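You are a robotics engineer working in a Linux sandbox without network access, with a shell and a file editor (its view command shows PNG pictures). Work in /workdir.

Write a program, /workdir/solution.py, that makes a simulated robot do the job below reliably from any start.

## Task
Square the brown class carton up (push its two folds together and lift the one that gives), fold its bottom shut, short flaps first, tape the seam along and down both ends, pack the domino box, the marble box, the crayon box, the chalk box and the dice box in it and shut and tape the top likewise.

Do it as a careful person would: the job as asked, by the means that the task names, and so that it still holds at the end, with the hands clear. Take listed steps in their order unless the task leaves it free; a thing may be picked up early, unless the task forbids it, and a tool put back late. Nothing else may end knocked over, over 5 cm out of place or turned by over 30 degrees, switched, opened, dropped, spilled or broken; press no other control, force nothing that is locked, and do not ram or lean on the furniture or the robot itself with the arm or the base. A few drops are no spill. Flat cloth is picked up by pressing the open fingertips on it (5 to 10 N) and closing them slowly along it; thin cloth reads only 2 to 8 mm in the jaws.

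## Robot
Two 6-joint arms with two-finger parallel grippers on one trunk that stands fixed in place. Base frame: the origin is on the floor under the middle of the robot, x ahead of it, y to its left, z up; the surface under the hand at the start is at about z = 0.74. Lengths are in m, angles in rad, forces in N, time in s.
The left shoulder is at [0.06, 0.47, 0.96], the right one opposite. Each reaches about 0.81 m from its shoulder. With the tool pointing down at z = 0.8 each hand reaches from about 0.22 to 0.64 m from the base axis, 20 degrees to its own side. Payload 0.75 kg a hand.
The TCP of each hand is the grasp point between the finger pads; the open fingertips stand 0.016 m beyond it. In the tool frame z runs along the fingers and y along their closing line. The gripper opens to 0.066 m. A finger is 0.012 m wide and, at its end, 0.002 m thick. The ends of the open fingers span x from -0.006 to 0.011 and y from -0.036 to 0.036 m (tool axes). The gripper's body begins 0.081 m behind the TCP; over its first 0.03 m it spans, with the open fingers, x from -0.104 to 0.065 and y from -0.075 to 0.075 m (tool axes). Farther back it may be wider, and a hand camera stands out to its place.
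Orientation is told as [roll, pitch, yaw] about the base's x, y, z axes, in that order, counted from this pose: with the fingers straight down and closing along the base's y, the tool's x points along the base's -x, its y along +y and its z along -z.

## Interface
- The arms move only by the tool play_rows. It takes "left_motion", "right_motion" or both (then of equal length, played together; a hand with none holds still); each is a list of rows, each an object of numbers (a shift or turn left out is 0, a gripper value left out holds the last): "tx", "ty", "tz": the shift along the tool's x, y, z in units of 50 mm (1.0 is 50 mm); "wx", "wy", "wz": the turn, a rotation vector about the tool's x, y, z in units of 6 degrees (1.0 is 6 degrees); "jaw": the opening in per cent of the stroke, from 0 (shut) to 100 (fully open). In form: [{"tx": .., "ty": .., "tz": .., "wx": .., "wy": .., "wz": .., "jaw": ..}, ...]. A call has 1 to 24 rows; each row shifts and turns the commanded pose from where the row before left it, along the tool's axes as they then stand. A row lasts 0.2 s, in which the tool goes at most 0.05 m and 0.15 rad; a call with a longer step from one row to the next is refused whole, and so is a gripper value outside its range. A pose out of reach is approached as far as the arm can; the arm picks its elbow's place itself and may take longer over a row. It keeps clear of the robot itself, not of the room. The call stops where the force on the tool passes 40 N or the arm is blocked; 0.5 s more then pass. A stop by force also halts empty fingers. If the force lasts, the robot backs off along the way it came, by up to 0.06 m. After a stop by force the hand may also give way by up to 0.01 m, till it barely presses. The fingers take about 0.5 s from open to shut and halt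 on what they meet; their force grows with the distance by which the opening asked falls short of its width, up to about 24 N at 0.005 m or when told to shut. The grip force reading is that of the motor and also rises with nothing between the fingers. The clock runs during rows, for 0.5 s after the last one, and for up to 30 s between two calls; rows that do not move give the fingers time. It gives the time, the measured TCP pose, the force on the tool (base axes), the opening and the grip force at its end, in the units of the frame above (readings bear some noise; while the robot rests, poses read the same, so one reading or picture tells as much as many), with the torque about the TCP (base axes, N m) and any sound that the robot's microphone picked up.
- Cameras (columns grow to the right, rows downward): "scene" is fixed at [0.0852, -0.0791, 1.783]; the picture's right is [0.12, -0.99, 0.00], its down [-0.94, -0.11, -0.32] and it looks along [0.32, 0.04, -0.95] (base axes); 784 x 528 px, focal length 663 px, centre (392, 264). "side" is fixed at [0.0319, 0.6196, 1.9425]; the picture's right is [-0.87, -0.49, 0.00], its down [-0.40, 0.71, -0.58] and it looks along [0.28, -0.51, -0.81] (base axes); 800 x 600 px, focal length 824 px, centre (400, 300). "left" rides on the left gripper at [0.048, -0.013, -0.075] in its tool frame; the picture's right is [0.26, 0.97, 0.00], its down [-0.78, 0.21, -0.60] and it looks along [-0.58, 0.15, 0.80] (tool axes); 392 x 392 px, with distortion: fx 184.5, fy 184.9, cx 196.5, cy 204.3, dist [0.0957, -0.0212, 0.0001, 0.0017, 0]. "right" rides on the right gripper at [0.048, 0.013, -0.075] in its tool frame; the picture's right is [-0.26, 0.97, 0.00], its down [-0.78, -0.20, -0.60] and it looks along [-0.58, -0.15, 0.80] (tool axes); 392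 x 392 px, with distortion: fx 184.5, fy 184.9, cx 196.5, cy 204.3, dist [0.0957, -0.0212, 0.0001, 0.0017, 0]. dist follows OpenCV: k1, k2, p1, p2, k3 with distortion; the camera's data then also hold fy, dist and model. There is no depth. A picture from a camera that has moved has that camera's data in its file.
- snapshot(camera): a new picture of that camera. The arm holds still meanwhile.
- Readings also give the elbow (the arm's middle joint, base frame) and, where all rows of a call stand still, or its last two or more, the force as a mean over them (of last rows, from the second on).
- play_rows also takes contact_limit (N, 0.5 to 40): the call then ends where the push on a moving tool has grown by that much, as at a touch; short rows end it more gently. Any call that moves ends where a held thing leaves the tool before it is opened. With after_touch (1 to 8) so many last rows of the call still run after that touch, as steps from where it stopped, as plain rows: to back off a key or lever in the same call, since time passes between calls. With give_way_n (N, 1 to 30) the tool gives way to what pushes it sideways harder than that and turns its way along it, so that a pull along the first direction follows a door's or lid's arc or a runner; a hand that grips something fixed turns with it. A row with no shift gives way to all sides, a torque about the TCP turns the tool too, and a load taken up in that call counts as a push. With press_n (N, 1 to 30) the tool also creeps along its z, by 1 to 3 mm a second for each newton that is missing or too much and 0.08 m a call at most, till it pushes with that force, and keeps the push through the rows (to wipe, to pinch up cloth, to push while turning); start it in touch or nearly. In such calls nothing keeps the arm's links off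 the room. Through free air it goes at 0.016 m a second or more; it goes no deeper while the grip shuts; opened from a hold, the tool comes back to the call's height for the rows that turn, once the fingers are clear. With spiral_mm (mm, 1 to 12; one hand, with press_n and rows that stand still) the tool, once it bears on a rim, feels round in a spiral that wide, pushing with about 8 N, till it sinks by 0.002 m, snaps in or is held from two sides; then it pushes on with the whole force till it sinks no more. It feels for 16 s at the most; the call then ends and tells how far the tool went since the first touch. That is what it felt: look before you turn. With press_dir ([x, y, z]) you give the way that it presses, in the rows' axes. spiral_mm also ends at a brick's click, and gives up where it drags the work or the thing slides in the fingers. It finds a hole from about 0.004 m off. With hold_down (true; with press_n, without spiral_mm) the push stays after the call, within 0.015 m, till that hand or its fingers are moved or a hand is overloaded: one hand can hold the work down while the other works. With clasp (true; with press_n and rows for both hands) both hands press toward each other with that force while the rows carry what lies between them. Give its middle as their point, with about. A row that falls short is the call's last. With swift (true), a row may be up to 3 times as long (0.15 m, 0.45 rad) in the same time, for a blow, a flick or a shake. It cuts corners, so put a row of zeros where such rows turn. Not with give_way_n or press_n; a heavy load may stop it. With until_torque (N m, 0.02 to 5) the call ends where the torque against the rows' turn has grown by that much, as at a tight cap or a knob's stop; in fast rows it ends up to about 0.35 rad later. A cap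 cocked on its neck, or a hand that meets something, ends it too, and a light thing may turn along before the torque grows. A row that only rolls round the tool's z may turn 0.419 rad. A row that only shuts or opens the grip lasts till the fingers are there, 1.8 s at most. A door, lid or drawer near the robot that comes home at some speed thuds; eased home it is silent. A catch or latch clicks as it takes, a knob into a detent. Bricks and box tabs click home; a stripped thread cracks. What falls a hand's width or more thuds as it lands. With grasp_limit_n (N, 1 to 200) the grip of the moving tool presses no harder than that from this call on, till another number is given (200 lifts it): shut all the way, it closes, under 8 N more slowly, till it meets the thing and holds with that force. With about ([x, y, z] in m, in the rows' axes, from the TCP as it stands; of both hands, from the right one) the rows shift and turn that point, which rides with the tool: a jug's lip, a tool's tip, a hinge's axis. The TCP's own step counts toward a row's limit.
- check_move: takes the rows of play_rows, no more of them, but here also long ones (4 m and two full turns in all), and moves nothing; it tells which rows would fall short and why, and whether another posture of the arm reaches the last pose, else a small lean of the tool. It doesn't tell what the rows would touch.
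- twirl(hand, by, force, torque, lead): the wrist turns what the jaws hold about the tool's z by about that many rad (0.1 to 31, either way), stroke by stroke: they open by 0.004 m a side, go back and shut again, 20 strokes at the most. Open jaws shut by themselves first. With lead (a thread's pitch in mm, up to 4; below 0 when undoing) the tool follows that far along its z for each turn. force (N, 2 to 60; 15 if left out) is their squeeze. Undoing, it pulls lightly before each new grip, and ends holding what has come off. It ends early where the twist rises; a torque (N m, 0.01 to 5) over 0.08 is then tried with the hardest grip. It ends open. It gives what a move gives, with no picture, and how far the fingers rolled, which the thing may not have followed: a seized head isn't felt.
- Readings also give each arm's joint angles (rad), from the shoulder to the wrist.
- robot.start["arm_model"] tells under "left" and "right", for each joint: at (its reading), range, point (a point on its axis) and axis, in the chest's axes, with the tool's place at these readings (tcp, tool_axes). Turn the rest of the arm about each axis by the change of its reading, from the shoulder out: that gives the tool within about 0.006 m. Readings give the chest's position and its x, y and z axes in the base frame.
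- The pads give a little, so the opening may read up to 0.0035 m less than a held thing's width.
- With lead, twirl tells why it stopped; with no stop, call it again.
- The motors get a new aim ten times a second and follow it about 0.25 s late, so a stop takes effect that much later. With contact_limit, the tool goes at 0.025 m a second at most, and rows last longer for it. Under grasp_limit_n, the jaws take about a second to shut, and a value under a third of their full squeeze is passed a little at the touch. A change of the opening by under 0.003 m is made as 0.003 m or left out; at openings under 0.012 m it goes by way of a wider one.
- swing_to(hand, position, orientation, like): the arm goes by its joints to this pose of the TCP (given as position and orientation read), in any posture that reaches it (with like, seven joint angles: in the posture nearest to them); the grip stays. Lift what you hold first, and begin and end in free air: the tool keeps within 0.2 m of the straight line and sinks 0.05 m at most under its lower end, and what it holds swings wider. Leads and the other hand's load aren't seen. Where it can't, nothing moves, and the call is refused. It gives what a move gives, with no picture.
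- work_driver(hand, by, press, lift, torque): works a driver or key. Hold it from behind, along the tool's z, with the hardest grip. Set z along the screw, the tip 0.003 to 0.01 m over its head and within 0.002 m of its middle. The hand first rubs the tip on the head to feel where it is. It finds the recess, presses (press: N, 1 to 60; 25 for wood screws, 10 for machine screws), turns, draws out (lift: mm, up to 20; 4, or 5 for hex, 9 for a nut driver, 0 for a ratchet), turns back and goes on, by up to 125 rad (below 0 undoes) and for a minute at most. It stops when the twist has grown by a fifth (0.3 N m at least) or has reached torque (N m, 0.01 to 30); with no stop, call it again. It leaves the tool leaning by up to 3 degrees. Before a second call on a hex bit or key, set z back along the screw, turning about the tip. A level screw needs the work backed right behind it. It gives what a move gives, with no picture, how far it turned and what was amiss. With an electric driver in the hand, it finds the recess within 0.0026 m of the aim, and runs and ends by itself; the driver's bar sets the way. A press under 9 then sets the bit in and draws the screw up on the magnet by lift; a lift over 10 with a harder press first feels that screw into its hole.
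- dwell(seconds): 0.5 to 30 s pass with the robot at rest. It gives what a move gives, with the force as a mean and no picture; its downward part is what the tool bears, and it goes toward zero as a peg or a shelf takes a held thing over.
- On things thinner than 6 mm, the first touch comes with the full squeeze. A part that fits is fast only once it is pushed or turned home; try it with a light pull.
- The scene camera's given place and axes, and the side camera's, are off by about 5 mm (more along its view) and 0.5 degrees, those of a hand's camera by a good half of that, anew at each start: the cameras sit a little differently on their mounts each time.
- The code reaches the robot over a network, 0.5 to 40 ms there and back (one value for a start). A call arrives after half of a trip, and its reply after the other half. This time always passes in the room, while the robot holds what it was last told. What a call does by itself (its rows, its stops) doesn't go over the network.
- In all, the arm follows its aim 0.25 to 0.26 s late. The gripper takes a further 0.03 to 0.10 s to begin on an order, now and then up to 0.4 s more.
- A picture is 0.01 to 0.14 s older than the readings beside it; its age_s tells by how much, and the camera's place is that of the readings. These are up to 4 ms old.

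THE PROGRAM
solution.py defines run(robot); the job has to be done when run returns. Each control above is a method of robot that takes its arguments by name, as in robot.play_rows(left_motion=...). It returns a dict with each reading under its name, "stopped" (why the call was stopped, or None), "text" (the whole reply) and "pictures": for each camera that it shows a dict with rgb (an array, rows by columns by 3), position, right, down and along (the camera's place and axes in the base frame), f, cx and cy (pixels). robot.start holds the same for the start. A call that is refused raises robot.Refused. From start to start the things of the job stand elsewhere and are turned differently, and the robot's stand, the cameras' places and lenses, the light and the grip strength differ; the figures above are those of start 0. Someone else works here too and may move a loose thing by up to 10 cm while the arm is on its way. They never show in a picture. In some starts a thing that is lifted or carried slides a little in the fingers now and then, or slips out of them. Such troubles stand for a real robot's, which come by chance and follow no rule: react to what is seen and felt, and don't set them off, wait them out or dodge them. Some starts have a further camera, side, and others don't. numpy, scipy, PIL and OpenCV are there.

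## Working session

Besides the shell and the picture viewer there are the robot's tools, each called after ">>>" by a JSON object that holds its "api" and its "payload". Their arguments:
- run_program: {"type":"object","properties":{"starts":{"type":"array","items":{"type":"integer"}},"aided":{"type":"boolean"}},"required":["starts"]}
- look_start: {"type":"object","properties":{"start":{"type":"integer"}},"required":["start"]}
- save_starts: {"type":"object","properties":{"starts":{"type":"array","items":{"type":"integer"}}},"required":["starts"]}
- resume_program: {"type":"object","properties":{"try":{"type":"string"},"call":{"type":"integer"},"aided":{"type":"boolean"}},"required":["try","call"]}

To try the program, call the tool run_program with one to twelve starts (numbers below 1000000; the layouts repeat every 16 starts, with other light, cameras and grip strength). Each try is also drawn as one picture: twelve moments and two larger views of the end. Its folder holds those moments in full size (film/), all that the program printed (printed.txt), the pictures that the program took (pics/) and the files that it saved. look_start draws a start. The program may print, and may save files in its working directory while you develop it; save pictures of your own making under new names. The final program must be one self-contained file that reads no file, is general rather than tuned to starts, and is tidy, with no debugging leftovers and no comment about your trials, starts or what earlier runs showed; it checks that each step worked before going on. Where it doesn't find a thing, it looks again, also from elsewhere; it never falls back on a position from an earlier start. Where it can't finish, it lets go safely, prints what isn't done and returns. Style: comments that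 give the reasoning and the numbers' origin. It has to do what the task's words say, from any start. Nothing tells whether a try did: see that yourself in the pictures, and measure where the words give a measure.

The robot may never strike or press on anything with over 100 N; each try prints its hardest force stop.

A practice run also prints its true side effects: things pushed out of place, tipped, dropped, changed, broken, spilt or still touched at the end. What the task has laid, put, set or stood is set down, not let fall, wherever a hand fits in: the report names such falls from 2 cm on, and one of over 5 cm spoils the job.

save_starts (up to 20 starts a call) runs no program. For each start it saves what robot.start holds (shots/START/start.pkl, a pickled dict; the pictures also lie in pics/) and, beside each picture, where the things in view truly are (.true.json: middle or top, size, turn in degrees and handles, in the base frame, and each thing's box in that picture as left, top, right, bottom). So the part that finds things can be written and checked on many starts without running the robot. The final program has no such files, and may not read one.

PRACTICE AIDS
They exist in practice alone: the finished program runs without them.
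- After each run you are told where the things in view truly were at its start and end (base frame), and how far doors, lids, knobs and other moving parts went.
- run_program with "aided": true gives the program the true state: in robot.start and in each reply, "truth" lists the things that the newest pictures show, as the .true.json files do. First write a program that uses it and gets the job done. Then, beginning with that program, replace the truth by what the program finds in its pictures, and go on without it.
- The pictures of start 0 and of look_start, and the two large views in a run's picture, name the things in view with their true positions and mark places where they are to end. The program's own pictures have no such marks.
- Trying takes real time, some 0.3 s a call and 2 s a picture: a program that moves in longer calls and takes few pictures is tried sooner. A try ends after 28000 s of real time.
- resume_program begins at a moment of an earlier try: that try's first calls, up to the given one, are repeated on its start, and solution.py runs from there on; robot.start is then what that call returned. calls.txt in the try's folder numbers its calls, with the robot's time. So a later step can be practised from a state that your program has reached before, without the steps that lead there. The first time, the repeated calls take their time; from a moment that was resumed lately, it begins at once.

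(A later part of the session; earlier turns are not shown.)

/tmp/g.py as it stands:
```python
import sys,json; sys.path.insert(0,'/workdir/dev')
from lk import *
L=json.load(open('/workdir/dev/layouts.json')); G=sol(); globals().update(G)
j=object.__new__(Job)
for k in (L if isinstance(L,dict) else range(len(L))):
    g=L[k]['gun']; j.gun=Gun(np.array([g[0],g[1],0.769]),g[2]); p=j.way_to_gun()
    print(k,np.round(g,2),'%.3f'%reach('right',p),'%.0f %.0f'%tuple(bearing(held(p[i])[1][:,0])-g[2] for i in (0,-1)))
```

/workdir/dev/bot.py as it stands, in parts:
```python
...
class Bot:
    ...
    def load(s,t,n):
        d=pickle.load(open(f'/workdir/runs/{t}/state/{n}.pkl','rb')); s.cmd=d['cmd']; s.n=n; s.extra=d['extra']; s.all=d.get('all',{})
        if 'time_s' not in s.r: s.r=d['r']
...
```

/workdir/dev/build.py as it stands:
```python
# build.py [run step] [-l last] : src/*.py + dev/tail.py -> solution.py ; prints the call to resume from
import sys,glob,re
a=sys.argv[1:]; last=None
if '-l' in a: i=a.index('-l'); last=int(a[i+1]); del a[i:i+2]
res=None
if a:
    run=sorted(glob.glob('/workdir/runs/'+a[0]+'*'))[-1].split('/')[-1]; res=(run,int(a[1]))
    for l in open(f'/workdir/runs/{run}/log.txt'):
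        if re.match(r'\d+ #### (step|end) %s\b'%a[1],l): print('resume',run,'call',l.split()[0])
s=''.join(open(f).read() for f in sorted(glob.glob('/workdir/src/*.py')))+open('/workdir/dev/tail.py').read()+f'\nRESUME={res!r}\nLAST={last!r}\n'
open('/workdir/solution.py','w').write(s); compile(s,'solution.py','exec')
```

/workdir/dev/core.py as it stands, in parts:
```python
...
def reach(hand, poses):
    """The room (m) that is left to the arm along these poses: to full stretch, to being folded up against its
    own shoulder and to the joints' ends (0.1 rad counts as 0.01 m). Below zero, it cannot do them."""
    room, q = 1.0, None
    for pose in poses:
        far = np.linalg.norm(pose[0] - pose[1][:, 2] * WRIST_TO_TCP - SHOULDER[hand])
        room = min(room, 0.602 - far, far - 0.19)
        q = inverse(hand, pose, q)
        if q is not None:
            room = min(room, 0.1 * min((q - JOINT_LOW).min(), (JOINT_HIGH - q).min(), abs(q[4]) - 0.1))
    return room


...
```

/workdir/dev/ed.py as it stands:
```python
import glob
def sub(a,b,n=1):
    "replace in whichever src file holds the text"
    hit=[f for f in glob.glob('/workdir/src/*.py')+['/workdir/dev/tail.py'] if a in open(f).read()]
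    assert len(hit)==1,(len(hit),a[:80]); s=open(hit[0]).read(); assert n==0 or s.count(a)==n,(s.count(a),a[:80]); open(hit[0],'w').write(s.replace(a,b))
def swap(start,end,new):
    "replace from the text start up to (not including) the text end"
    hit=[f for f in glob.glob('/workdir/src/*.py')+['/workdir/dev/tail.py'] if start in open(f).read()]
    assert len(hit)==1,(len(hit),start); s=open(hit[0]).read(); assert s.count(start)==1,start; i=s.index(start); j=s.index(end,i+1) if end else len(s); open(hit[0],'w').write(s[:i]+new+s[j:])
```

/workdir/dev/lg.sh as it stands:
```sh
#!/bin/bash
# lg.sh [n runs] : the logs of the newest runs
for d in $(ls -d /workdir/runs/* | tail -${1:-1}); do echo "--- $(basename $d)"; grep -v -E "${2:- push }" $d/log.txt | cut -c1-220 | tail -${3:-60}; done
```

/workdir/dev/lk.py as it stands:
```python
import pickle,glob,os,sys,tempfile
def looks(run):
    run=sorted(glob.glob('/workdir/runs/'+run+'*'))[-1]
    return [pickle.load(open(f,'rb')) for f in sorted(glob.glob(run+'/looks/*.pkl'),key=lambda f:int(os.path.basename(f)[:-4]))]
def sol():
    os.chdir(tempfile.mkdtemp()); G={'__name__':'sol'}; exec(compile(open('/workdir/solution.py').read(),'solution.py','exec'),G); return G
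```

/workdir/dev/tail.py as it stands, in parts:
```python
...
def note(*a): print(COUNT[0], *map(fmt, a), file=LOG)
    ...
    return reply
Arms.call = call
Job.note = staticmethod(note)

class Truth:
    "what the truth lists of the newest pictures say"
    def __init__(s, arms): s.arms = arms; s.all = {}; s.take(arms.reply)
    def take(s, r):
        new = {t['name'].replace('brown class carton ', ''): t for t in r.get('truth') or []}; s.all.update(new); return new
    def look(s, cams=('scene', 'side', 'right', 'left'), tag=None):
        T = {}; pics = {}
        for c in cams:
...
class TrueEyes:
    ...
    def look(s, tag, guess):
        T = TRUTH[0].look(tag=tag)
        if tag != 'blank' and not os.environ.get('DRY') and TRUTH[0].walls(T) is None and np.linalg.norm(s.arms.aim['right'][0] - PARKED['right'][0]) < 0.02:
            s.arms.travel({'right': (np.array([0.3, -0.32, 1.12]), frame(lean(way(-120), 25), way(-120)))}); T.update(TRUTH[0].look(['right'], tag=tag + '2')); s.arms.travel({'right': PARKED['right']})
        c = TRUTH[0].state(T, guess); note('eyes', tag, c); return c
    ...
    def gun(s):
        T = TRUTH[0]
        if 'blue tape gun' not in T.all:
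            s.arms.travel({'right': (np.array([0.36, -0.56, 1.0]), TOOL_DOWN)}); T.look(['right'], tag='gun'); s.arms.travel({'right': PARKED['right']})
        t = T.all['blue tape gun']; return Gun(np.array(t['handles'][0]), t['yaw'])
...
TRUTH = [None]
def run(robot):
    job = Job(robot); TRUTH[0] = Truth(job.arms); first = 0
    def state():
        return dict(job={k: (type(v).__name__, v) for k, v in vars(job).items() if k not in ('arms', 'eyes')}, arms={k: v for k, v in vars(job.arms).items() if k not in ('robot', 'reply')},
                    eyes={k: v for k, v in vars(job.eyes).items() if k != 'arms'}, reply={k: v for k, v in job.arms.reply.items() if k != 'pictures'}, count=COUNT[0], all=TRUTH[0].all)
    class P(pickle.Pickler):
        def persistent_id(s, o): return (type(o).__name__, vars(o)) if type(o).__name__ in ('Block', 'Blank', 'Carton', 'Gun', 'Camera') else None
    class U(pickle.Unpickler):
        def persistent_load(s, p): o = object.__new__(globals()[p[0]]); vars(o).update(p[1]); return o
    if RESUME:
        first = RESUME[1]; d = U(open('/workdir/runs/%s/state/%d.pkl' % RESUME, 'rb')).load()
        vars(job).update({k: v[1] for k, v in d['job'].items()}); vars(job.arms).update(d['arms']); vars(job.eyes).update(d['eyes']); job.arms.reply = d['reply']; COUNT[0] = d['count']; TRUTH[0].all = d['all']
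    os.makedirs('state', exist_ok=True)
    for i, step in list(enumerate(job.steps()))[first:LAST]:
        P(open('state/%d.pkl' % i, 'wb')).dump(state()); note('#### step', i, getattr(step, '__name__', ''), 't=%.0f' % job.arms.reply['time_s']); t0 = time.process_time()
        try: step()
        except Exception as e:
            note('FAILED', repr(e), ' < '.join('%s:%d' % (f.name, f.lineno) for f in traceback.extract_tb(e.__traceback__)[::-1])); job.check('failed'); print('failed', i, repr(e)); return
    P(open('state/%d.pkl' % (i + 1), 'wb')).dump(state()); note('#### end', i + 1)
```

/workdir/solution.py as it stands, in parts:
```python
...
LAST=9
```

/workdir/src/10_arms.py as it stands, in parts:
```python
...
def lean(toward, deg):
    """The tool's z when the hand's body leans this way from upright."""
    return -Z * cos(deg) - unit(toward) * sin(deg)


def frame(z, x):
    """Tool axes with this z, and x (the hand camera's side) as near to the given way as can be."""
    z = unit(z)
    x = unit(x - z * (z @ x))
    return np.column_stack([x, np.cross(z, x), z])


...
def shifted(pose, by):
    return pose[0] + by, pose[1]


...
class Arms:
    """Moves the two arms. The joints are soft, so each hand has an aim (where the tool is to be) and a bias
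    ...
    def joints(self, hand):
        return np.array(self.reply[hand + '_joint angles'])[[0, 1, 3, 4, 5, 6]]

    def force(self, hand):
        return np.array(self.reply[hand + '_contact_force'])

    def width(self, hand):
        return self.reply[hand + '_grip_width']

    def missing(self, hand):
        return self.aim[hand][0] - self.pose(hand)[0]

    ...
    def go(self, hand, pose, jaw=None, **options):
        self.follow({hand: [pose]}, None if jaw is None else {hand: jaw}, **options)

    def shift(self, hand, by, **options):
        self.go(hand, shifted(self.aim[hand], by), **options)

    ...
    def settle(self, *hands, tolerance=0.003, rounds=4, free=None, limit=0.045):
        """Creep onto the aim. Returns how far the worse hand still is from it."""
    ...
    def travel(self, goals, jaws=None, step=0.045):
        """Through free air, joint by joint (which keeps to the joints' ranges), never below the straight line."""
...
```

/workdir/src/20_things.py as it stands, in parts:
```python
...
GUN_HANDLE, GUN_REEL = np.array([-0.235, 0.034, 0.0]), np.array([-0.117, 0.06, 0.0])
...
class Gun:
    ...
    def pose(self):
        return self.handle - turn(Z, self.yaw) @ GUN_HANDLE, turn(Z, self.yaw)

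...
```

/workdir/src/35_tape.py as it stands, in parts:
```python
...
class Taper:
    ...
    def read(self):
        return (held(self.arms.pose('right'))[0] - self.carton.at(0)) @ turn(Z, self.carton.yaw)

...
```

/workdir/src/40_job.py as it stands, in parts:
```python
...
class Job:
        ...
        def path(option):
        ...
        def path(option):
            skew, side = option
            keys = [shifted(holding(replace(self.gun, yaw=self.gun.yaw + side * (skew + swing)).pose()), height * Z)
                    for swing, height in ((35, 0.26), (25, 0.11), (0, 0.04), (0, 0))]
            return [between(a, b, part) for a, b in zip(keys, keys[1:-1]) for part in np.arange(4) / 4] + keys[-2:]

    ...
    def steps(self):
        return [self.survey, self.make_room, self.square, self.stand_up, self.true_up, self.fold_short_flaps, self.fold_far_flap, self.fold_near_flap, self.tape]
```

```bash
cd /workdir && cat > /tmp/e.py <<'E'
import sys; sys.path.insert(0,'/workdir/dev')
from ed import *
sub("far - 0.19)","far - 0.145)")
sub("list(enumerate(job.steps()))[first:LAST]","list(enumerate([eval('lambda: '+s,dict(globals(),j=job)) for s in STEPS.split(';')] if STEPS else job.steps()))[0 if STEPS else first:LAST]")
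E
python3 /tmp/e.py
python3 - <<'E'
s=open('/workdir/dev/build.py').read()
s=s.replace("res=None\n","res=None; steps=None\nif '-s' in a: i=a.index('-s'); steps=a[i+1]; del a[i:i+2]\n").replace("LAST={last!r}\\n","LAST={last!r}\\nSTEPS={steps!r}\\n")
open('/workdir/dev/build.py','w').write(s)
E
python3 dev/build.py -s "j.survey();j.take_gun();j.check('up');j.put_gun_back();j.park()"; python3 /tmp/g.py | tail -4; grep -n "0.19\|folded" /workdir/dev/core.py /workdir/dev/kin.py | head
```

```text
12 [  0.4   -0.56 -14.  ] 0.023 -43 -8
13 [ 0.47 -0.47 -8.79] 0.025 -35 0
14 [ 0.32 -0.53 -9.82] 0.022 39 4
15 [  0.35  -0.48 -11.33] 0.029 -35 0
/workdir/dev/core.py:140:    """The room (m) that is left to the arm along these poses: to full stretch, to being folded up against its
/workdir/dev/core.py:145:        room = min(room, 0.602 - far, far - 0.19)
```

>>> {"api": "run_program", "payload": {"starts": [14,12,8], "aided": true}}

```text
start 14: the program ran to its end; ended at 14 s after 7 calls; force stops 1, the hardest at 46 N; side effects: class gun is still touched; picture: runs/071_start14/film.png
truly, at the start (base frame, m): brown class carton middle [0.386, -0.141, 0.742], turned -107.0 degrees; domino box middle [0.382, 0.201, 0.767], turned -174.0 degrees; brown class carton inside top [0.344, -0.128, 0.828], turned -107.0 degrees; marble box middle [0.513, 0.234, 0.768], turned 179.0 degrees; crayon box middle [0.52, 0.064, 0.763], turned -179.0 degrees; chalk box middle [0.388, 0.101, 0.762], turned -172.0 degrees; dice box middle [0.513, 0.15, 0.765], turned -175.0 degrees; brown class carton front top flap middle [0.476, -0.168, 0.742], turned to 0.0 degrees (shut 90.0, open 0.0); brown class carton left top flap middle [0.482, -0.134, 0.749],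 turned to 0.0 degrees (shut 90.0, open 0.0); brown class carton left wall middle [0.396, -0.107, 0.749], turned to 2.0 degrees (shut 90.0, open 0.0); brown class carton back top flap middle [0.426, -0.331, 0.752], turned to 0.0 degrees (shut 90.0, open 0.0); brown class carton back wall middle [0.336, -0.303, 0.752], turned to 178.0 degrees (shut 90.0, open 0.0); brown class carton front bottom flap middle [0.296, -0.113, 0.742], turned to 0.0 degrees (shut 90.0, open 0.0); brown class carton left bottom flap middle [0.311, -0.081, 0.749], turned to 0.0 degrees (shut 90.0, open 0.0); goods board middle [0.448, 0.144, 0.744], turned 93.0 degrees; brown class carton back bottom flap middle [0.246, -0.275, 0.752], turned to 0.0 degrees (shut 90.0, open 0.0)
truly, at the end (base frame, m): brown class carton middle [0.386, -0.141, 0.742], turned -107.0 degrees; domino box middle [0.382, 0.201, 0.767], turned -174.0 degrees; brown class carton inside top [0.344, -0.128, 0.828], turned -107.0 degrees; marble box middle [0.513, 0.234, 0.768], turned 179.0 degrees; crayon box middle [0.52, 0.064, 0.763], turned -179.0 degrees; chalk box middle [0.388, 0.101, 0.762], turned -172.0 degrees; dice box middle [0.513, 0.15, 0.765], turned -175.0 degrees; blue tape gun middle [0.414, -0.535, 0.769], turned -13.0 degrees; brown class carton right top flap middle [0.412, -0.363, 0.745], turned to -0.0 degrees (shut 90.0, open 0.0); brown class carton right wall middle [0.326, -0.337, 0.745], turned to 2.0 degrees (shut 90.0, open 0.0); brown class carton back top flap middle [0.426, -0.331, 0.752], turned to 0.0 degrees (shut 90.0, open 0.0); brown class carton back wall middle [0.336, -0.303, 0.752], turned to 178.0 degrees (shut 90.0, open 0.0); brown class carton back bottom flap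 middle [0.246, -0.275, 0.752], turned to 0.0 degrees (shut 90.0, open 0.0); brown class carton front top flap middle [0.476, -0.168, 0.742], turned to 0.0 degrees (shut 90.0, open 0.0); brown class carton left top flap middle [0.482, -0.134, 0.749], turned to 0.0 degrees (shut 90.0, open 0.0); brown class carton left wall middle [0.396, -0.107, 0.749], turned to 2.0 degrees (shut 90.0, open 0.0)
truly, parts that move: brown class carton front top flap turns from 90 (shut) to 0 (open) degrees: 0 at the start, 0 to 0 on the way, 0 at the end; brown class carton left top flap turns from 90 (shut) to 0 (open) degrees: 0 at the start, 0 to 0 on the way, 0 at the end; brown class carton left wall turns from 90 (shut) to 0 (open) degrees: 2 at the start, 2 to 2 on the way, 2 at the end; brown class carton back top flap turns from 90 (shut) to 0 (open) degrees: 0 at the start, 0 to 0 on the way, 0 at the end; brown class carton back wall turns from 90 (shut) to 0 (open) degrees: 178 at the start, 178 to 178 on the way, 178 at the end; brown class carton front bottom flap turns from 90 (shut) to 0 (open) degrees: 0 at the start, 0 to 0 on the way, 0 at the end; brown class carton left bottom flap turns from 90 (shut) to 0 (open) degrees: 0 at the start, 0 to 0 on the way, 0 at the end; brown class carton back bottom flap turns from 90 (shut) to 0 (open) degrees: 0 at the start, 0 to 0 on the way, 0 at the end
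failed 1 Snag('stopped in row 3 (right hand): the force on the tool passed its limit at 46 N (the readings are from after the stop); the commanded pose is now the measured one')

start 12: the program ran to its end; ended at 37 s after 24 calls; force stops 0; side effects: none; picture: runs/071_start12/film.png
truly, at the start (base frame, m): domino box middle [0.512, 0.089, 0.767], turned 15.0 degrees; brown class carton inside top [0.352, -0.153, 0.828], turned -101.0 degrees; marble box middle [0.389, 0.036, 0.768], turned 8.0 degrees; crayon box middle [0.355, 0.203, 0.763], turned 10.0 degrees; chalk box middle [0.492, 0.187, 0.762], turned 17.0 degrees; dice box middle [0.375, 0.119, 0.765], turned 14.0 degrees; brown class carton left wall middle [0.402, -0.128, 0.749], turned to 2.0 degrees (shut 90.0, open 0.0); brown class carton left bottom flap middle [0.314, -0.11, 0.749], turned to 0.0 degrees (shut 90.0, open 0.0); brown class carton front bottom flap middle [0.304, -0.144, 0.742], turned to 0.0 degrees (shut 90.0, open 0.0); brown class carton left top flap middle [0.491, -0.145, 0.749], turned to 0.0 degrees (shut 90.0, open 0.0); brown class carton back wall middle [0.363, -0.329, 0.752], turned to 178.0 degrees (shut 90.0, open 0.0); brown class carton front top flap middle [0.488, -0.18, 0.742], turned to 0.0 degrees (shut 90.0, open 0.0); brown class carton back bottom flap middle [0.27, -0.31, 0.752], turned to 0.0 degrees (shut 90.0, open 0.0); brown class carton back top flap middle [0.455, -0.347, 0.752], turned to 0.0 degrees (shut 90.0, open 0.0); brown class carton right wall middle [0.356, -0.363, 0.745], turned to 2.0 degrees (shut 90.0, open 0.0); brown class carton right bottom flap middle [0.267, -0.346, 0.745], turned to -0.0 degrees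 (shut 90.0, open 0.0)
truly, at the end (base frame, m): domino box middle [0.512, 0.089, 0.767], turned 15.0 degrees; brown class carton inside top [0.352, -0.153, 0.828], turned -101.0 degrees; marble box middle [0.389, 0.036, 0.768], turned 8.0 degrees; crayon box middle [0.355, 0.203, 0.763], turned 10.0 degrees; chalk box middle [0.492, 0.187, 0.762], turned 17.0 degrees; dice box middle [0.375, 0.119, 0.765], turned 14.0 degrees
truly, parts that move: brown class carton left wall turns from 90 (shut) to 0 (open) degrees: 2 at the start, 2 to 2 on the way, 2 at the end; brown class carton left bottom flap turns from 90 (shut) to 0 (open) degrees: 0 at the start, 0 to 0 on the way, 0 at the end; brown class carton front bottom flap turns from 90 (shut) to 0 (open) degrees: 0 at the start, 0 to 0 on the way, 0 at the end; brown class carton left top flap turns from 90 (shut) to 0 (open) degrees: 0 at the start, 0 to 0 on the way, 0 at the end; brown class carton back wall turns from 90 (shut) to 0 (open) degrees: 178 at the start, 178 to 178 on the way, 178 at the end; brown class carton front top flap turns from 90 (shut) to 0 (open) degrees: 0 at the start, 0 to 0 on the way, 0 at the end; brown class carton back bottom flap turns from 90 (shut) to 0 (open) degrees: 0 at the start, 0 to 0 on the way, 0 at the end; brown class carton back top flap turns from 90 (shut) to 0 (open) degrees: 0 at the start, 0 to 0 on the way, 0 at the end

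start 8: the program ran to its end; ended at 18 s after 10 calls; force stops 1, the hardest at 40 N; side effects: class gun is still touched; picture: runs/071_start8/film.png
truly, at the start (base frame, m): brown class carton middle [0.438, -0.16, 0.742], turned -100.0 degrees; domino box middle [0.448, 0.252, 0.767], turned 175.0 degrees; brown class carton inside top [0.394, -0.152, 0.828], turned -100.0 degrees; marble box middle [0.583, 0.259, 0.768], turned 168.0 degrees; crayon box middle [0.556, 0.091, 0.763], turned 170.0 degrees; chalk box middle [0.434, 0.153, 0.762], turned 177.0 degrees; dice box middle [0.567, 0.176, 0.765], turned 174.0 degrees; brown class carton left bottom flap middle [0.355, -0.11, 0.749], turned to 0.0 degrees (shut 90.0, open 0.0); brown class carton front bottom flap middle [0.345, -0.144, 0.742], turned to 0.0 degrees (shut 90.0, open 0.0); brown class carton left wall middle [0.444, -0.125, 0.749], turned to 2.0 degrees (shut 90.0, open 0.0); brown class carton back bottom flap middle [0.316, -0.311, 0.752], turned to 0.0 degrees (shut 90.0, open 0.0); brown class carton left top flap middle [0.533, -0.141, 0.749], turned to 0.0 degrees (shut 90.0, open 0.0); brown class carton front top flap middle [0.53, -0.176, 0.742], turned to 0.0 degrees (shut 90.0, open 0.0); brown class carton back wall middle [0.409, -0.327, 0.752], turned to 178.0 degrees (shut 90.0, open 0.0); brown class carton right bottom flap middle [0.314, -0.347, 0.745], turned to -0.0 degrees (shut 90.0, open 0.0); brown class carton right wall middle [0.403, -0.362, 0.745], turned to 2.0 degrees (shut 90.0, open 0.0)
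truly, at the end (base frame, m): brown class carton middle [0.438, -0.16, 0.742], turned -100.0 degrees; domino box middle [0.448, 0.252, 0.767], turned 175.0 degrees; brown class carton inside top [0.394, -0.152, 0.828], turned -100.0 degrees; marble box middle [0.583, 0.259, 0.768], turned 168.0 degrees; crayon box middle [0.556, 0.091, 0.763], turned 170.0 degrees; chalk box middle [0.434, 0.153, 0.762], turned 177.0 degrees; dice box middle [0.567, 0.176, 0.765], turned 174.0 degrees; blue tape gun middle [0.534, -0.502, 0.769], turned -3.0 degrees; brown class carton right top flap middle [0.491, -0.377, 0.745], turned to -0.0 degrees (shut 90.0, open 0.0); brown class carton back top flap middle [0.501, -0.343, 0.752], turned to 0.0 degrees (shut 90.0, open 0.0); brown class carton right wall middle [0.403, -0.362, 0.745], turned to 2.0 degrees (shut 90.0, open 0.0); brown class carton back wall middle [0.409, -0.327, 0.752], turned to 178.0 degrees (shut 90.0, open 0.0); brown class carton right bottom flap middle [0.314, -0.347, 0.745], turned to -0.0 degrees (shut 90.0, open 0.0); brown class carton back bottom flap middle [0.316, -0.311, 0.752], turned to 0.0 degrees (shut 90.0, open 0.0); brown class carton front top flap middle [0.53, -0.176, 0.742], turned to 0.0 degrees (shut 90.0, open 0.0); brown class carton left top flap middle [0.533, -0.141, 0.749], turned to 0.0 degrees (shut 90.0, open 0.0)
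truly, parts that move: brown class carton left bottom flap turns from 90 (shut) to 0 (open) degrees: 0 at the start, 0 to 0 on the way, 0 at the end; brown class carton front bottom flap turns from 90 (shut) to 0 (open) degrees: 0 at the start, 0 to 0 on the way, 0 at the end; brown class carton left wall turns from 90 (shut) to 0 (open) degrees: 2 at the start, 2 to 2 on the way, 2 at the end; brown class carton back bottom flap turns from 90 (shut) to 0 (open) degrees: 0 at the start, 0 to 0 on the way, 0 at the end; brown class carton left top flap turns from 90 (shut) to 0 (open) degrees: 0 at the start, 0 to 0 on the way, 0 at the end; brown class carton front top flap turns from 90 (shut) to 0 (open) degrees: 0 at the start, 0 to 0 on the way, 0 at the end; brown class carton back wall turns from 90 (shut) to 0 (open) degrees: 178 at the start, 178 to 178 on the way, 178 at the end; brown class carton right bottom flap turns from 90 (shut) to 0 (open) degrees: -0 at the start, -0 to -0 on the way, -0 at the end
failed 1 Snag('stopped in row 3 (right hand): the force on the tool passed its limit at 40 N (the readings are from after the stop); the commanded pose is now the measured one')
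```

```bash
cd /workdir; dev/lg.sh 3
```

```text
--- 071_start12
0 #### step 0 <lambda> t=0
5 #### step 1 <lambda> t=7
12 #### step 2 <lambda> t=22
16 == up t=22 B(0.396,-0.158 y-101.0 c2)  r miss [ 3  2 18] F [ 0  0 -6] w 0.0220
16 #### step 3 <lambda> t=22
23 #### step 4 <lambda> t=33
24 #### end 5
--- 071_start14
0 #### step 0 <lambda> t=0
2 #### step 1 <lambda> t=4
6   !! stopped in row 3 (right hand): the force on the tool passed its limit at 46 N (the readings are from after the stop); the commanded pose is now the measured one
6 FAILED Snag('stopped in row 3 (right hand): the force on the tool passed its limit at 46 N (the readings are from after the stop); the commanded pose is now the measured one') play:248 < follow:226 < go:251 < take_gun:
7 == failed t=14 B(0.386,-0.139 y-106.8 c2)  r miss [0 0 0] F [ 2  0 -1] w 0.0590
--- 071_start8
0 #### step 0 <lambda> t=0
5 #### step 1 <lambda> t=8
9   !! stopped in row 3 (right hand): the force on the tool passed its limit at 40 N (the readings are from after the stop); the commanded pose is now the measured one
9 FAILED Snag('stopped in row 3 (right hand): the force on the tool passed its limit at 40 N (the readings are from after the stop); the commanded pose is now the measured one') play:248 < follow:226 < go:251 < take_gun:
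10 == failed t=18 B(0.438,-0.158 y-99.7 c2)  r miss [0 0 0] F [-2  0  3] w 0.0590
```

```bash
cd /workdir && cat runs/071_start14/calls.txt | cut -c1-250; cat runs/071_start8/calls.txt | cut -c1-200; ls runs/071_start14 runs/071_start14/film; cat dev/gun.py
```

```text
1 4.0 s play_rows
2 4.0 s snapshot
3 9.2 s play_rows
4 12.2 s play_rows
5 12.9 s play_rows
6 14.2 s play_rows
7 14.2 s snapshot
1 4.2 s play_rows
2 4.2 s snapshot
3 5.9 s play_rows
4 6.0 s snapshot
5 7.7 s play_rows
6 13.0 s play_rows
7 15.7 s play_rows
8 16.4 s play_rows
9 17.9 s play_rows
10 17.9 s snapshot
runs/071_start14:
calls.txt
film
film.png
log.txt
looks
pics
printed.txt
solution.py
state

runs/071_start14/film:
00_0s.png
01_0s.png
02_4s.png
03_4s.png
04_4s.png
05_9s.png
06_9s.png
07_14s.png
08_14s.png
09_14s.png
10_14s.png
11_14s.png
from kin import *
LEAN=np.radians(46)
RT=frame(-Z*np.cos(LEAN)+X*np.sin(LEAN),x=X)   # tool in gun frame (u,v,n)
PT=np.array([0.038-0.235,0.034,-0.010])           # TCP from the roller's middle
def tool(roller,G): return roller+G@PT, G@RT
def upright(t,psi):
    psi=np.radians(psi); u=-np.cos(psi)*t-np.sin(psi)*Z; n=np.cross(Z,t); return np.c_[u,np.cross(n,u),n]
def pick(b,h='right',g=None):
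    g=g or b.all['blue tape gun']
    hp=np.array(g['handles'][0]); a=np.radians(g['yaw']); G=Rz(a); ro=hp+G@np.array([0.235,-0.034,0])
    p,R=tool(ro,G)
    b.jgo(h,p+Z*0.12,R,jaw=70); b.go(h,p+Z*0.04); b.settle(h,p+Z*0.04,R); b.by(h,-Z*0.041,step=0.015); b.jaw(h,0); b.show(h)
    b.by(h,Z*0.2,step=0.02)
    return ro,G
def roller(b,h='right'):
    p,R=b.pose(h); G=R@RT.T; return p-G@PT,G
G0={'handles':[[0.363,-0.592,0.769]],'yaw':10.0}
def gunlog(b,m,t,top,tag=''):
    "read roller and, from the truth, the true one"
    nl=np.cross(Z,t); A=np.array([t,nl,Z]); o=m+Z*top
    for c in ('side','scene'):
        b.snap(c); g=b.thing('blue tape gun')
        if g and g.get('handles'): break
    r,G=roller(b); s=f"{b.n} {tag} read {(A@(r-o)*1000).round()} F {(A@b.F('right')).round(1)} w {b.r['right_grip_width']}"
    if g and g.get('handles'):
        hp=A@(np.array(g['handles'][0])-o); e=A@(np.array(g['centre'])-o)-hp
        psi=np.arctan2(-e[2],-e[0])+np.arctan2(0.017,0.0934); sw=np.arcsin(e[1]/0.095)
        uu=np.array([-np.cos(psi)*np.cos(sw),np.sin(sw),-np.sin(psi)*np.cos(sw)]); vv=np.array([-np.sin(psi),0,np.cos(psi)])
        s+=f" true {((hp+0.235*uu-0.034*vv)*1000).round()} psi {np.degrees(psi):.0f} swivel {np.degrees(sw):.0f}"
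    print(s)
def truecarton(b):
    "middle, u from the newest truth (needs two opposite pivots or the inside)"
    t=b.thing('inside')
    if t: return np.array(t['top'])*[1,1,0],Rz(np.radians(t['yaw']))@X
def gunlog2(b,top,tag=''):
    for c in ('side','scene'):
        b.snap(c); g=b.thing('blue tape gun'); C=truecarton(b)
        if g and g.get('handles') and C: break
    else: print('unseen'); return None
    m,u=C; t=-u; nl=np.cross(Z,t); A=np.array([t,nl,Z]); o=m+Z*top; r,G=roller(b)
    hp=A@(np.array(g['handles'][0])-o); e=A@(np.array(g['centre'])-o)-hp
    psi=np.arctan2(-e[2],-e[0])+np.arctan2(0.017,0.0934); sw=np.arcsin(e[1]/0.095)
    uu=np.array([-np.cos(psi)*np.cos(sw),np.sin(sw),-np.sin(psi)*np.cos(sw)]); vv=np.array([-np.sin(psi),0,np.cos(psi)]); tr=hp+0.235*uu-0.034*vv
    print(f"{b.n} {tag} m {m[:2]} {np.degrees(np.arctan2(u[1],u[0])):.0f} read {(A@(r-o)*1000).round()} F {(A@b.F('right')).round(1)} true {(tr*1000).round()} psi {np.degrees(psi):.0f}")
    return m,u,tr
```

View /workdir/runs/071_start8/film.png

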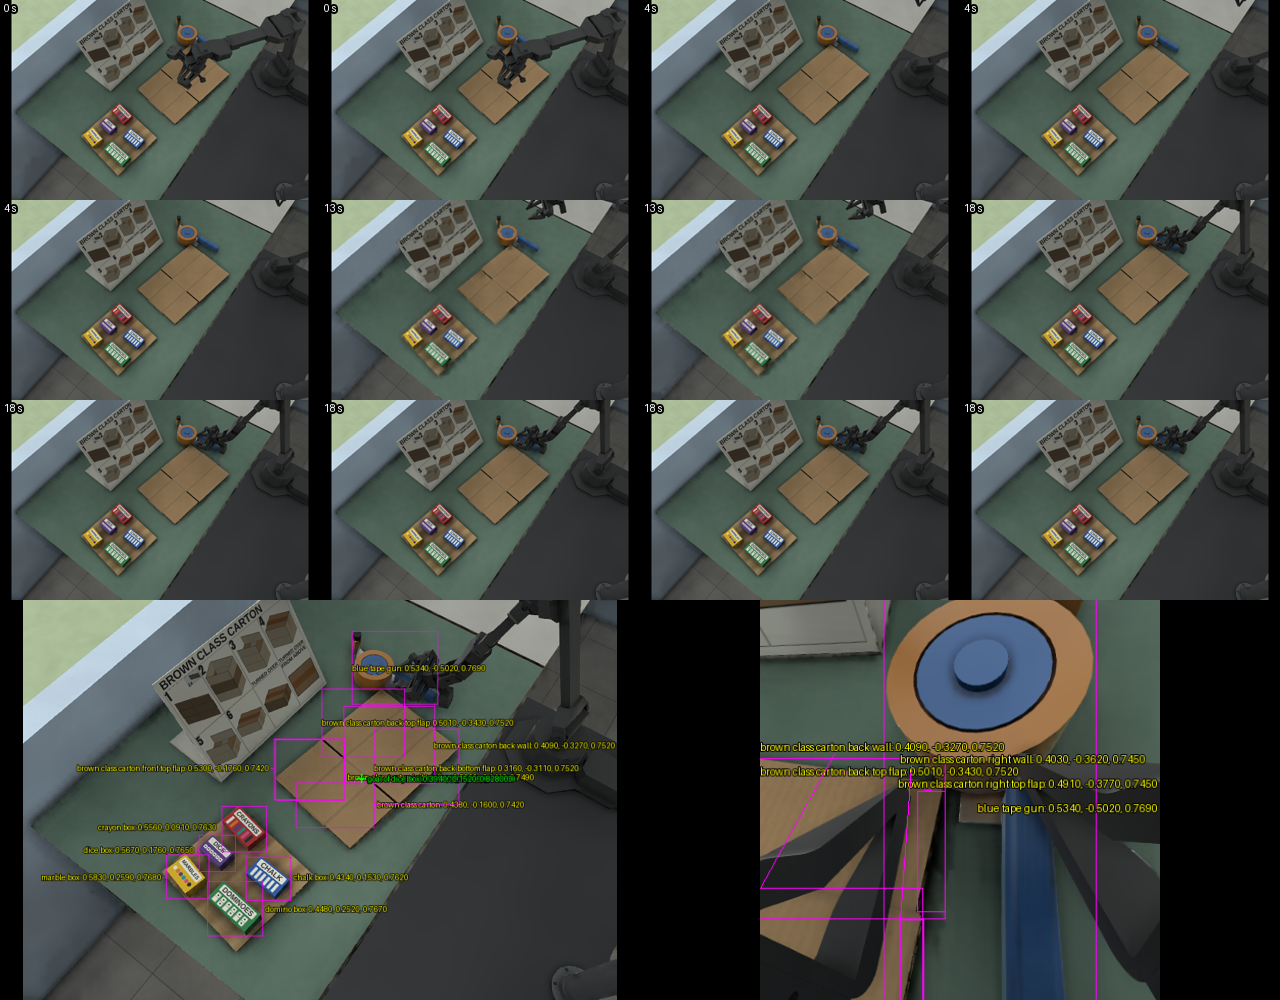

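```bash
cd /workdir && cat > /tmp/e.py <<'E'
import sys; sys.path.insert(0,'/workdir/dev')
from ed import *
sub("Arms.call = call\n","""Arms.call = call
_follow = Arms.follow
def follow(self, paths, *a, **k):
    try: _follow(self, paths, *a, **k)
    finally:
        for h in paths:
            p = self.pose(h); note('    ~', h[0], 't=%.1f' % self.reply['time_s'], 'at', p[0], 'miss', ((paths[h][-1][0] - p[0]) * 1000).round().astype(int), 'rot', Rotation.from_matrix(paths[h][-1][1] @ p[1].T).as_rotvec(degrees=True).round().astype(int),
                 'bias', (self.bias[h][0] * 1000).round().astype(int), 'F', self.force(h).round().astype(int), 'w %.4f' % self.width(h), 'q', self.joints(h).round(1))
Arms.follow = follow
""")
E
python3 /tmp/e.py; sed -i 's/${2:- push }/${2:- push |    ~}/' dev/lg.sh; python3 dev/build.py -s "j.survey();j.take_gun();j.check('up');j.put_gun_back();j.park()"
```

```text
(no output)
```

>>> {"api": "run_program", "payload": {"starts": [8], "aided": true}}

```text
start 8: the program ran to its end; ended at 18 s after 10 calls; force stops 1, the hardest at 40 N; side effects: class gun is still touched; picture: runs/072_start8/film.png
truly, at the start (base frame, m): brown class carton middle [0.438, -0.16, 0.742], turned -100.0 degrees; domino box middle [0.448, 0.252, 0.767], turned 175.0 degrees; brown class carton inside top [0.394, -0.152, 0.828], turned -100.0 degrees; marble box middle [0.583, 0.259, 0.768], turned 168.0 degrees; crayon box middle [0.556, 0.091, 0.763], turned 170.0 degrees; chalk box middle [0.434, 0.153, 0.762], turned 177.0 degrees; dice box middle [0.567, 0.176, 0.765], turned 174.0 degrees; brown class carton left bottom flap middle [0.355, -0.11, 0.749], turned to 0.0 degrees (shut 90.0, open 0.0); brown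 class carton front bottom flap middle [0.345, -0.144, 0.742], turned to 0.0 degrees (shut 90.0, open 0.0); brown class carton left wall middle [0.444, -0.125, 0.749], turned to 2.0 degrees (shut 90.0, open 0.0); brown class carton back bottom flap middle [0.316, -0.311, 0.752], turned to 0.0 degrees (shut 90.0, open 0.0); brown class carton left top flap middle [0.533, -0.141, 0.749], turned to 0.0 degrees (shut 90.0, open 0.0); brown class carton front top flap middle [0.53, -0.176, 0.742], turned to 0.0 degrees (shut 90.0, open 0.0); brown class carton back wall middle [0.409, -0.327, 0.752], turned to 178.0 degrees (shut 90.0, open 0.0); brown class carton right bottom flap middle [0.314, -0.347, 0.745], turned to -0.0 degrees (shut 90.0, open 0.0); brown class carton right wall middle [0.403, -0.362, 0.745], turned to 2.0 degrees (shut 90.0, open 0.0)
truly, at the end (base frame, m): brown class carton middle [0.438, -0.16, 0.742], turned -100.0 degrees; domino box middle [0.448, 0.252, 0.767], turned 175.0 degrees; brown class carton inside top [0.394, -0.152, 0.828], turned -100.0 degrees; marble box middle [0.583, 0.259, 0.768], turned 168.0 degrees; crayon box middle [0.556, 0.091, 0.763], turned 170.0 degrees; chalk box middle [0.434, 0.153, 0.762], turned 177.0 degrees; dice box middle [0.567, 0.176, 0.765], turned 174.0 degrees; blue tape gun middle [0.534, -0.502, 0.769], turned -3.0 degrees; brown class carton right top flap middle [0.491, -0.377, 0.745], turned to -0.0 degrees (shut 90.0, open 0.0); brown class carton back top flap middle [0.501, -0.343, 0.752], turned to 0.0 degrees (shut 90.0, open 0.0); brown class carton right wall middle [0.403, -0.362, 0.745], turned to 2.0 degrees (shut 90.0, open 0.0); brown class carton back wall middle [0.409,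 -0.327, 0.752], turned to 178.0 degrees (shut 90.0, open 0.0); brown class carton right bottom flap middle [0.314, -0.347, 0.745], turned to -0.0 degrees (shut 90.0, open 0.0); brown class carton back bottom flap middle [0.316, -0.311, 0.752], turned to 0.0 degrees (shut 90.0, open 0.0); brown class carton front top flap middle [0.53, -0.176, 0.742], turned to 0.0 degrees (shut 90.0, open 0.0); brown class carton left top flap middle [0.533, -0.141, 0.749], turned to 0.0 degrees (shut 90.0, open 0.0)
truly, parts that move: brown class carton left bottom flap turns from 90 (shut) to 0 (open) degrees: 0 at the start, 0 to 0 on the way, 0 at the end; brown class carton front bottom flap turns from 90 (shut) to 0 (open) degrees: 0 at the start, 0 to 0 on the way, 0 at the end; brown class carton left wall turns from 90 (shut) to 0 (open) degrees: 2 at the start, 2 to 2 on the way, 2 at the end; brown class carton back bottom flap turns from 90 (shut) to 0 (open) degrees: 0 at the start, 0 to 0 on the way, 0 at the end; brown class carton left top flap turns from 90 (shut) to 0 (open) degrees: 0 at the start, 0 to 0 on the way, 0 at the end; brown class carton front top flap turns from 90 (shut) to 0 (open) degrees: 0 at the start, 0 to 0 on the way, 0 at the end; brown class carton back wall turns from 90 (shut) to 0 (open) degrees: 178 at the start, 178 to 178 on the way, 178 at the end; brown class carton right bottom flap turns from 90 (shut) to 0 (open) degrees: -0 at the start, -0 to -0 on the way, -0 at the end
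failed 1 Snag('stopped in row 3 (right hand): the force on the tool passed its limit at 40 N (the readings are from after the stop); the commanded pose is now the measured one')
```

```bash
cd /workdir; dev/lg.sh 1 xxx
```

```text
--- 072_start8
0 #### step 0 <lambda> t=0
1     ~ l t=4.2 at [0.221 0.552 1.121] miss [-1 -2 -1] rot [0 0 0] bias [0 0 0] F [1 1 2] w 0.0660 q [-0.5 -0.6  1.9 -0.   1.8 -0.5]
1     ~ r t=4.2 at [ 0.221 -0.622  1.115] miss [-1  2  5] rot [-1  0  0] bias [0 0 0] F [ 1 -1  1] w 0.0660 q [-0.8 -0.4  1.8  0.   1.8 -0.8]
3     ~ r t=5.9 at [ 0.358 -0.558  1.002] miss [ 2 -2 -2] rot [-1  0  0] bias [0 0 0] F [0 0 1] w 0.0660 q [-0.3 -0.1  1.9  0.   1.4 -0.3]
5     ~ r t=7.7 at [ 0.22  -0.621  1.112] miss [0 1 8] rot [-2  0  0] bias [0 0 0] F [ 0 -1 -2] w 0.0660 q [-0.8 -0.4  1.8  0.   1.8 -0.8]
5 #### step 1 <lambda> t=8
6     ~ r t=13.0 at [ 0.468 -0.492  1.019] miss [1 0 0] rot [-1  0 -1] bias [0 0 0] F [ 0 -1  1] w 0.0590 q [-0.4 -0.1  2.   0.9  0.9  1.7]
7     ~ r t=15.7 at [ 0.475 -0.506  0.819] miss [ 0 -4 -2] rot [-1  0 -1] bias [0 0 0] F [0 0 1] w 0.0590 q [-0.2  0.3  2.4  2.5  0.4  0.4]
8     ~ r t=16.4 at [ 0.476 -0.513  0.8  ] miss [ 0 -1 -1] rot [0 0 0] bias [ 0 -3 -2] F [-2 -1  5] w 0.0589 q [-0.2  0.4  2.4  2.8  0.4  0.2]
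9   !! stopped in row 3 (right hand): the force on the tool passed its limit at 40 N (the readings are from after the stop); the commanded pose is now the measured one
9     ~ r t=17.9 at [ 0.499 -0.516  0.796] miss [-24   2 -37] rot [ 3  6 -2] bias [0 0 0] F [-2  0  3] w 0.0590 q [-0.2  0.5  2.3  2.9  0.6  0. ]
9 FAILED Snag('stopped in row 3 (right hand): the force on the tool passed its limit at 40 N (the readings are from after the stop); the commanded pose is now the measured one') play:248 < follow:226 < follow:1156 < go:2
10 == failed t=18 B(0.438,-0.158 y-99.7 c2)  r miss [0 0 0] F [-2  0  3] w 0.0590
```

```bash
cd /workdir && cat >> dev/tail.py <<'E'

def probe(j, lean_, dy, back=0.0):
    a = j.arms; ro, G = replace(j.gun, yaw=j.gun.yaw - 4).pose()
    p = ro + G @ (GUN_HANDLE + (0.038 - back, dy, 0)), G @ frame(lean(-X, lean_), X)
    a.travel({'right': shifted(p, 0.07 * Z)}, {'right': 90}); a.go('right', shifted(p, 0.04 * Z)); a.settle('right')
    for i in range(14):
        a.shift('right', -0.005 * Z); note('probe', lean_, dy, a.pose('right')[0], a.missing('right'), a.force('right'))
        if a.force('right')[2] > 12: break
    TRUTH[0].look(['side', 'scene'], tag='p'); a.shift('right', 0.09 * Z)
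E
python3 dev/build.py -s "j.survey();probe(j,46,-0.1);probe(j,46,0);probe(j,40,0);probe(j,46,0,0.015);j.park()"
```

```text
(no output)
```

>>> {"api": "run_program", "payload": {"starts": [8], "aided": true}}

```text
start 8: the program ran to its end; ended at 40 s after 27 calls; force stops 0; side effects: none; picture: runs/073_start8/film.png
truly, at the start (base frame, m): brown class carton middle [0.438, -0.16, 0.742], turned -100.0 degrees; domino box middle [0.448, 0.252, 0.767], turned 175.0 degrees; brown class carton inside top [0.394, -0.152, 0.828], turned -100.0 degrees; marble box middle [0.583, 0.259, 0.768], turned 168.0 degrees; crayon box middle [0.556, 0.091, 0.763], turned 170.0 degrees; chalk box middle [0.434, 0.153, 0.762], turned 177.0 degrees; dice box middle [0.567, 0.176, 0.765], turned 174.0 degrees; brown class carton left bottom flap middle [0.355, -0.11, 0.749], turned to 0.0 degrees (shut 90.0, open 0.0); brown class carton front bottom flap middle [0.345, -0.144, 0.742], turned to 0.0 degrees (shut 90.0, open 0.0); brown class carton left wall middle [0.444, -0.125, 0.749], turned to 2.0 degrees (shut 90.0, open 0.0); brown class carton back bottom flap middle [0.316, -0.311, 0.752], turned to 0.0 degrees (shut 90.0, open 0.0); brown class carton left top flap middle [0.533, -0.141, 0.749], turned to 0.0 degrees (shut 90.0, open 0.0); brown class carton front top flap middle [0.53, -0.176, 0.742], turned to 0.0 degrees (shut 90.0, open 0.0); brown class carton back wall middle [0.409, -0.327, 0.752], turned to 178.0 degrees (shut 90.0, open 0.0); brown class carton right bottom flap middle [0.314, -0.347, 0.745], turned to -0.0 degrees (shut 90.0, open 0.0); brown class carton right wall middle [0.403, -0.362, 0.745], turned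 to 2.0 degrees (shut 90.0, open 0.0)
truly, at the end (base frame, m): brown class carton middle [0.438, -0.16, 0.742], turned -100.0 degrees; domino box middle [0.448, 0.252, 0.767], turned 175.0 degrees; brown class carton inside top [0.394, -0.152, 0.828], turned -100.0 degrees; marble box middle [0.583, 0.259, 0.768], turned 168.0 degrees; crayon box middle [0.556, 0.091, 0.763], turned 170.0 degrees; chalk box middle [0.434, 0.153, 0.762], turned 177.0 degrees; dice box middle [0.567, 0.176, 0.765], turned 174.0 degrees; blue tape gun middle [0.532, -0.502, 0.769], turned -3.0 degrees; brown class carton right top flap middle [0.491, -0.377, 0.745], turned to -0.0 degrees (shut 90.0, open 0.0); brown class carton back top flap middle [0.501, -0.343, 0.752], turned to 0.0 degrees (shut 90.0, open 0.0); brown class carton right wall middle [0.403, -0.362, 0.745], turned to 2.0 degrees (shut 90.0, open 0.0); brown class carton back wall middle [0.409, -0.327, 0.752], turned to 178.0 degrees (shut 90.0, open 0.0); brown class carton right bottom flap middle [0.314, -0.347, 0.745], turned to -0.0 degrees (shut 90.0, open 0.0); brown class carton back bottom flap middle [0.316, -0.311, 0.752], turned to 0.0 degrees (shut 90.0, open 0.0); brown class carton front top flap middle [0.53, -0.176, 0.742], turned to 0.0 degrees (shut 90.0, open 0.0); brown class carton left top flap middle [0.533, -0.141, 0.749], turned to 0.0 degrees (shut 90.0, open 0.0)
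truly, parts that move: brown class carton left bottom flap turns from 90 (shut) to 0 (open) degrees: 0 at the start, 0 to 0 on the way, 0 at the end; brown class carton front bottom flap turns from 90 (shut) to 0 (open) degrees: 0 at the start, 0 to 0 on the way, 0 at the end; brown class carton left wall turns from 90 (shut) to 0 (open) degrees: 2 at the start, 2 to 2 on the way, 2 at the end; brown class carton back bottom flap turns from 90 (shut) to 0 (open) degrees: 0 at the start, 0 to 0 on the way, 0 at the end; brown class carton left top flap turns from 90 (shut) to 0 (open) degrees: 0 at the start, 0 to 0 on the way, 0 at the end; brown class carton front top flap turns from 90 (shut) to 0 (open) degrees: 0 at the start, 0 to 0 on the way, 0 at the end; brown class carton back wall turns from 90 (shut) to 0 (open) degrees: 178 at the start, 178 to 178 on the way, 178 at the end; brown class carton right bottom flap turns from 90 (shut) to 0 (open) degrees: -0 at the start, -0 to -0 on the way, -0 at the end
failed 2 Snag('the right arm fell short of its pose')
```

```bash
cd /workdir; dev/lg.sh 1 "    ~" 80; ls runs/073*/pics; python3 - <<'E'
import json
print([t for t in json.load(open('/workdir/shots/0/pics/000_side.true.json')) if 'gun' in t['name']] if isinstance(json.load(open('/workdir/shots/0/pics/000_side.true.json')),list) else json.load(open('/workdir/shots/0/pics/000_side.true.json')).keys())
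E
```

```text
--- 073_start8
0 #### step 0 <lambda> t=0
5 #### step 1 <lambda> t=8
10 probe 46 -0.100 [ 0.464 -0.617  0.803] [ 0.    -0.001  0.001] [-0.2  0.1  1.3]
11 probe 46 -0.100 [ 0.463 -0.616  0.798] [ 0.    -0.002  0.001] [0.5 0.5 0.3]
12 probe 46 -0.100 [ 0.462 -0.616  0.792] [ 0.002 -0.002  0.002] [0.1 0.2 2.2]
13 probe 46 -0.100 [ 0.462 -0.615  0.786] [ 0.002 -0.003  0.003] [-1.6  0.7  0.6]
14 probe 46 -0.100 [ 0.461 -0.614  0.781] [ 0.002 -0.004  0.003] [-2.   0.6  0.8]
15 probe 46 -0.100 [ 0.461 -0.613  0.776] [ 0.002 -0.005  0.003] [-1.9  0.6  1.6]
16 probe 46 -0.100 [ 0.462 -0.613  0.771] [ 0.002 -0.005  0.003] [-0.5  0.7  1.5]
17 probe 46 -0.100 [ 0.462 -0.613  0.766] [ 0.001 -0.005  0.003] [-1.1  0.4  1.7]
18 probe 46 -0.100 [ 0.462 -0.613  0.76 ] [ 0.001 -0.005  0.004] [-0.8  0.1  2. ]
19 probe 46 -0.100 [ 0.462 -0.612  0.756] [ 0.002 -0.006  0.003] [-1.   0.6  2.1]
20 probe 46 -0.100 [ 0.462 -0.613  0.754] [ 0.001 -0.005 -0.   ] [-11.7   2.5  15.4]
22 #### step 2 <lambda> t=27
26   !! right hand out of reach, approached as far as the arm can: row 1 (row 1: joint 4 at its end (1 is at the shoulder); short by 0.011 m and 0.017 rad)
26 FAILED Snag('the right arm fell short of its pose') play:248 < follow:226 < follow:1156 < go:251 < probe:1290 < <lambda>:1 < run:1282
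27 == failed t=40 B(0.438,-0.158 y-99.7 c2)  r miss [0 0 0] F [1 4 2] w 0.0590
000_left.json
000_left.png
000_right.json
000_right.png
000_scene.json
000_scene.png
000_side.json
000_side.png
002_scene.json
002_scene.png
004_right.json
004_right.png
024_side.json
024_side.png
032_scene.json
032_scene.png
dict_keys(['time_s', 'things'])
```

```bash
cd /workdir && python3 - <<'E'
import json,cv2
print([t for t in json.load(open('/workdir/shots/0/pics/000_side.true.json'))['things'] if 'gun' in t['name']])
a=cv2.imread('runs/073_start8/pics/024_side.png'); b=cv2.imread('runs/073_start8/pics/032_scene.png'); c=cv2.imread('runs/073_start8/pics/004_right.png')
print(a.shape,b.shape)
import numpy as np
cv2.imwrite('v/m.png',np.hstack([cv2.resize(a,(800,600)),cv2.resize(b,(890,600))]))
E
```

```text
[]
(600, 800, 3) (528, 784, 3)
```

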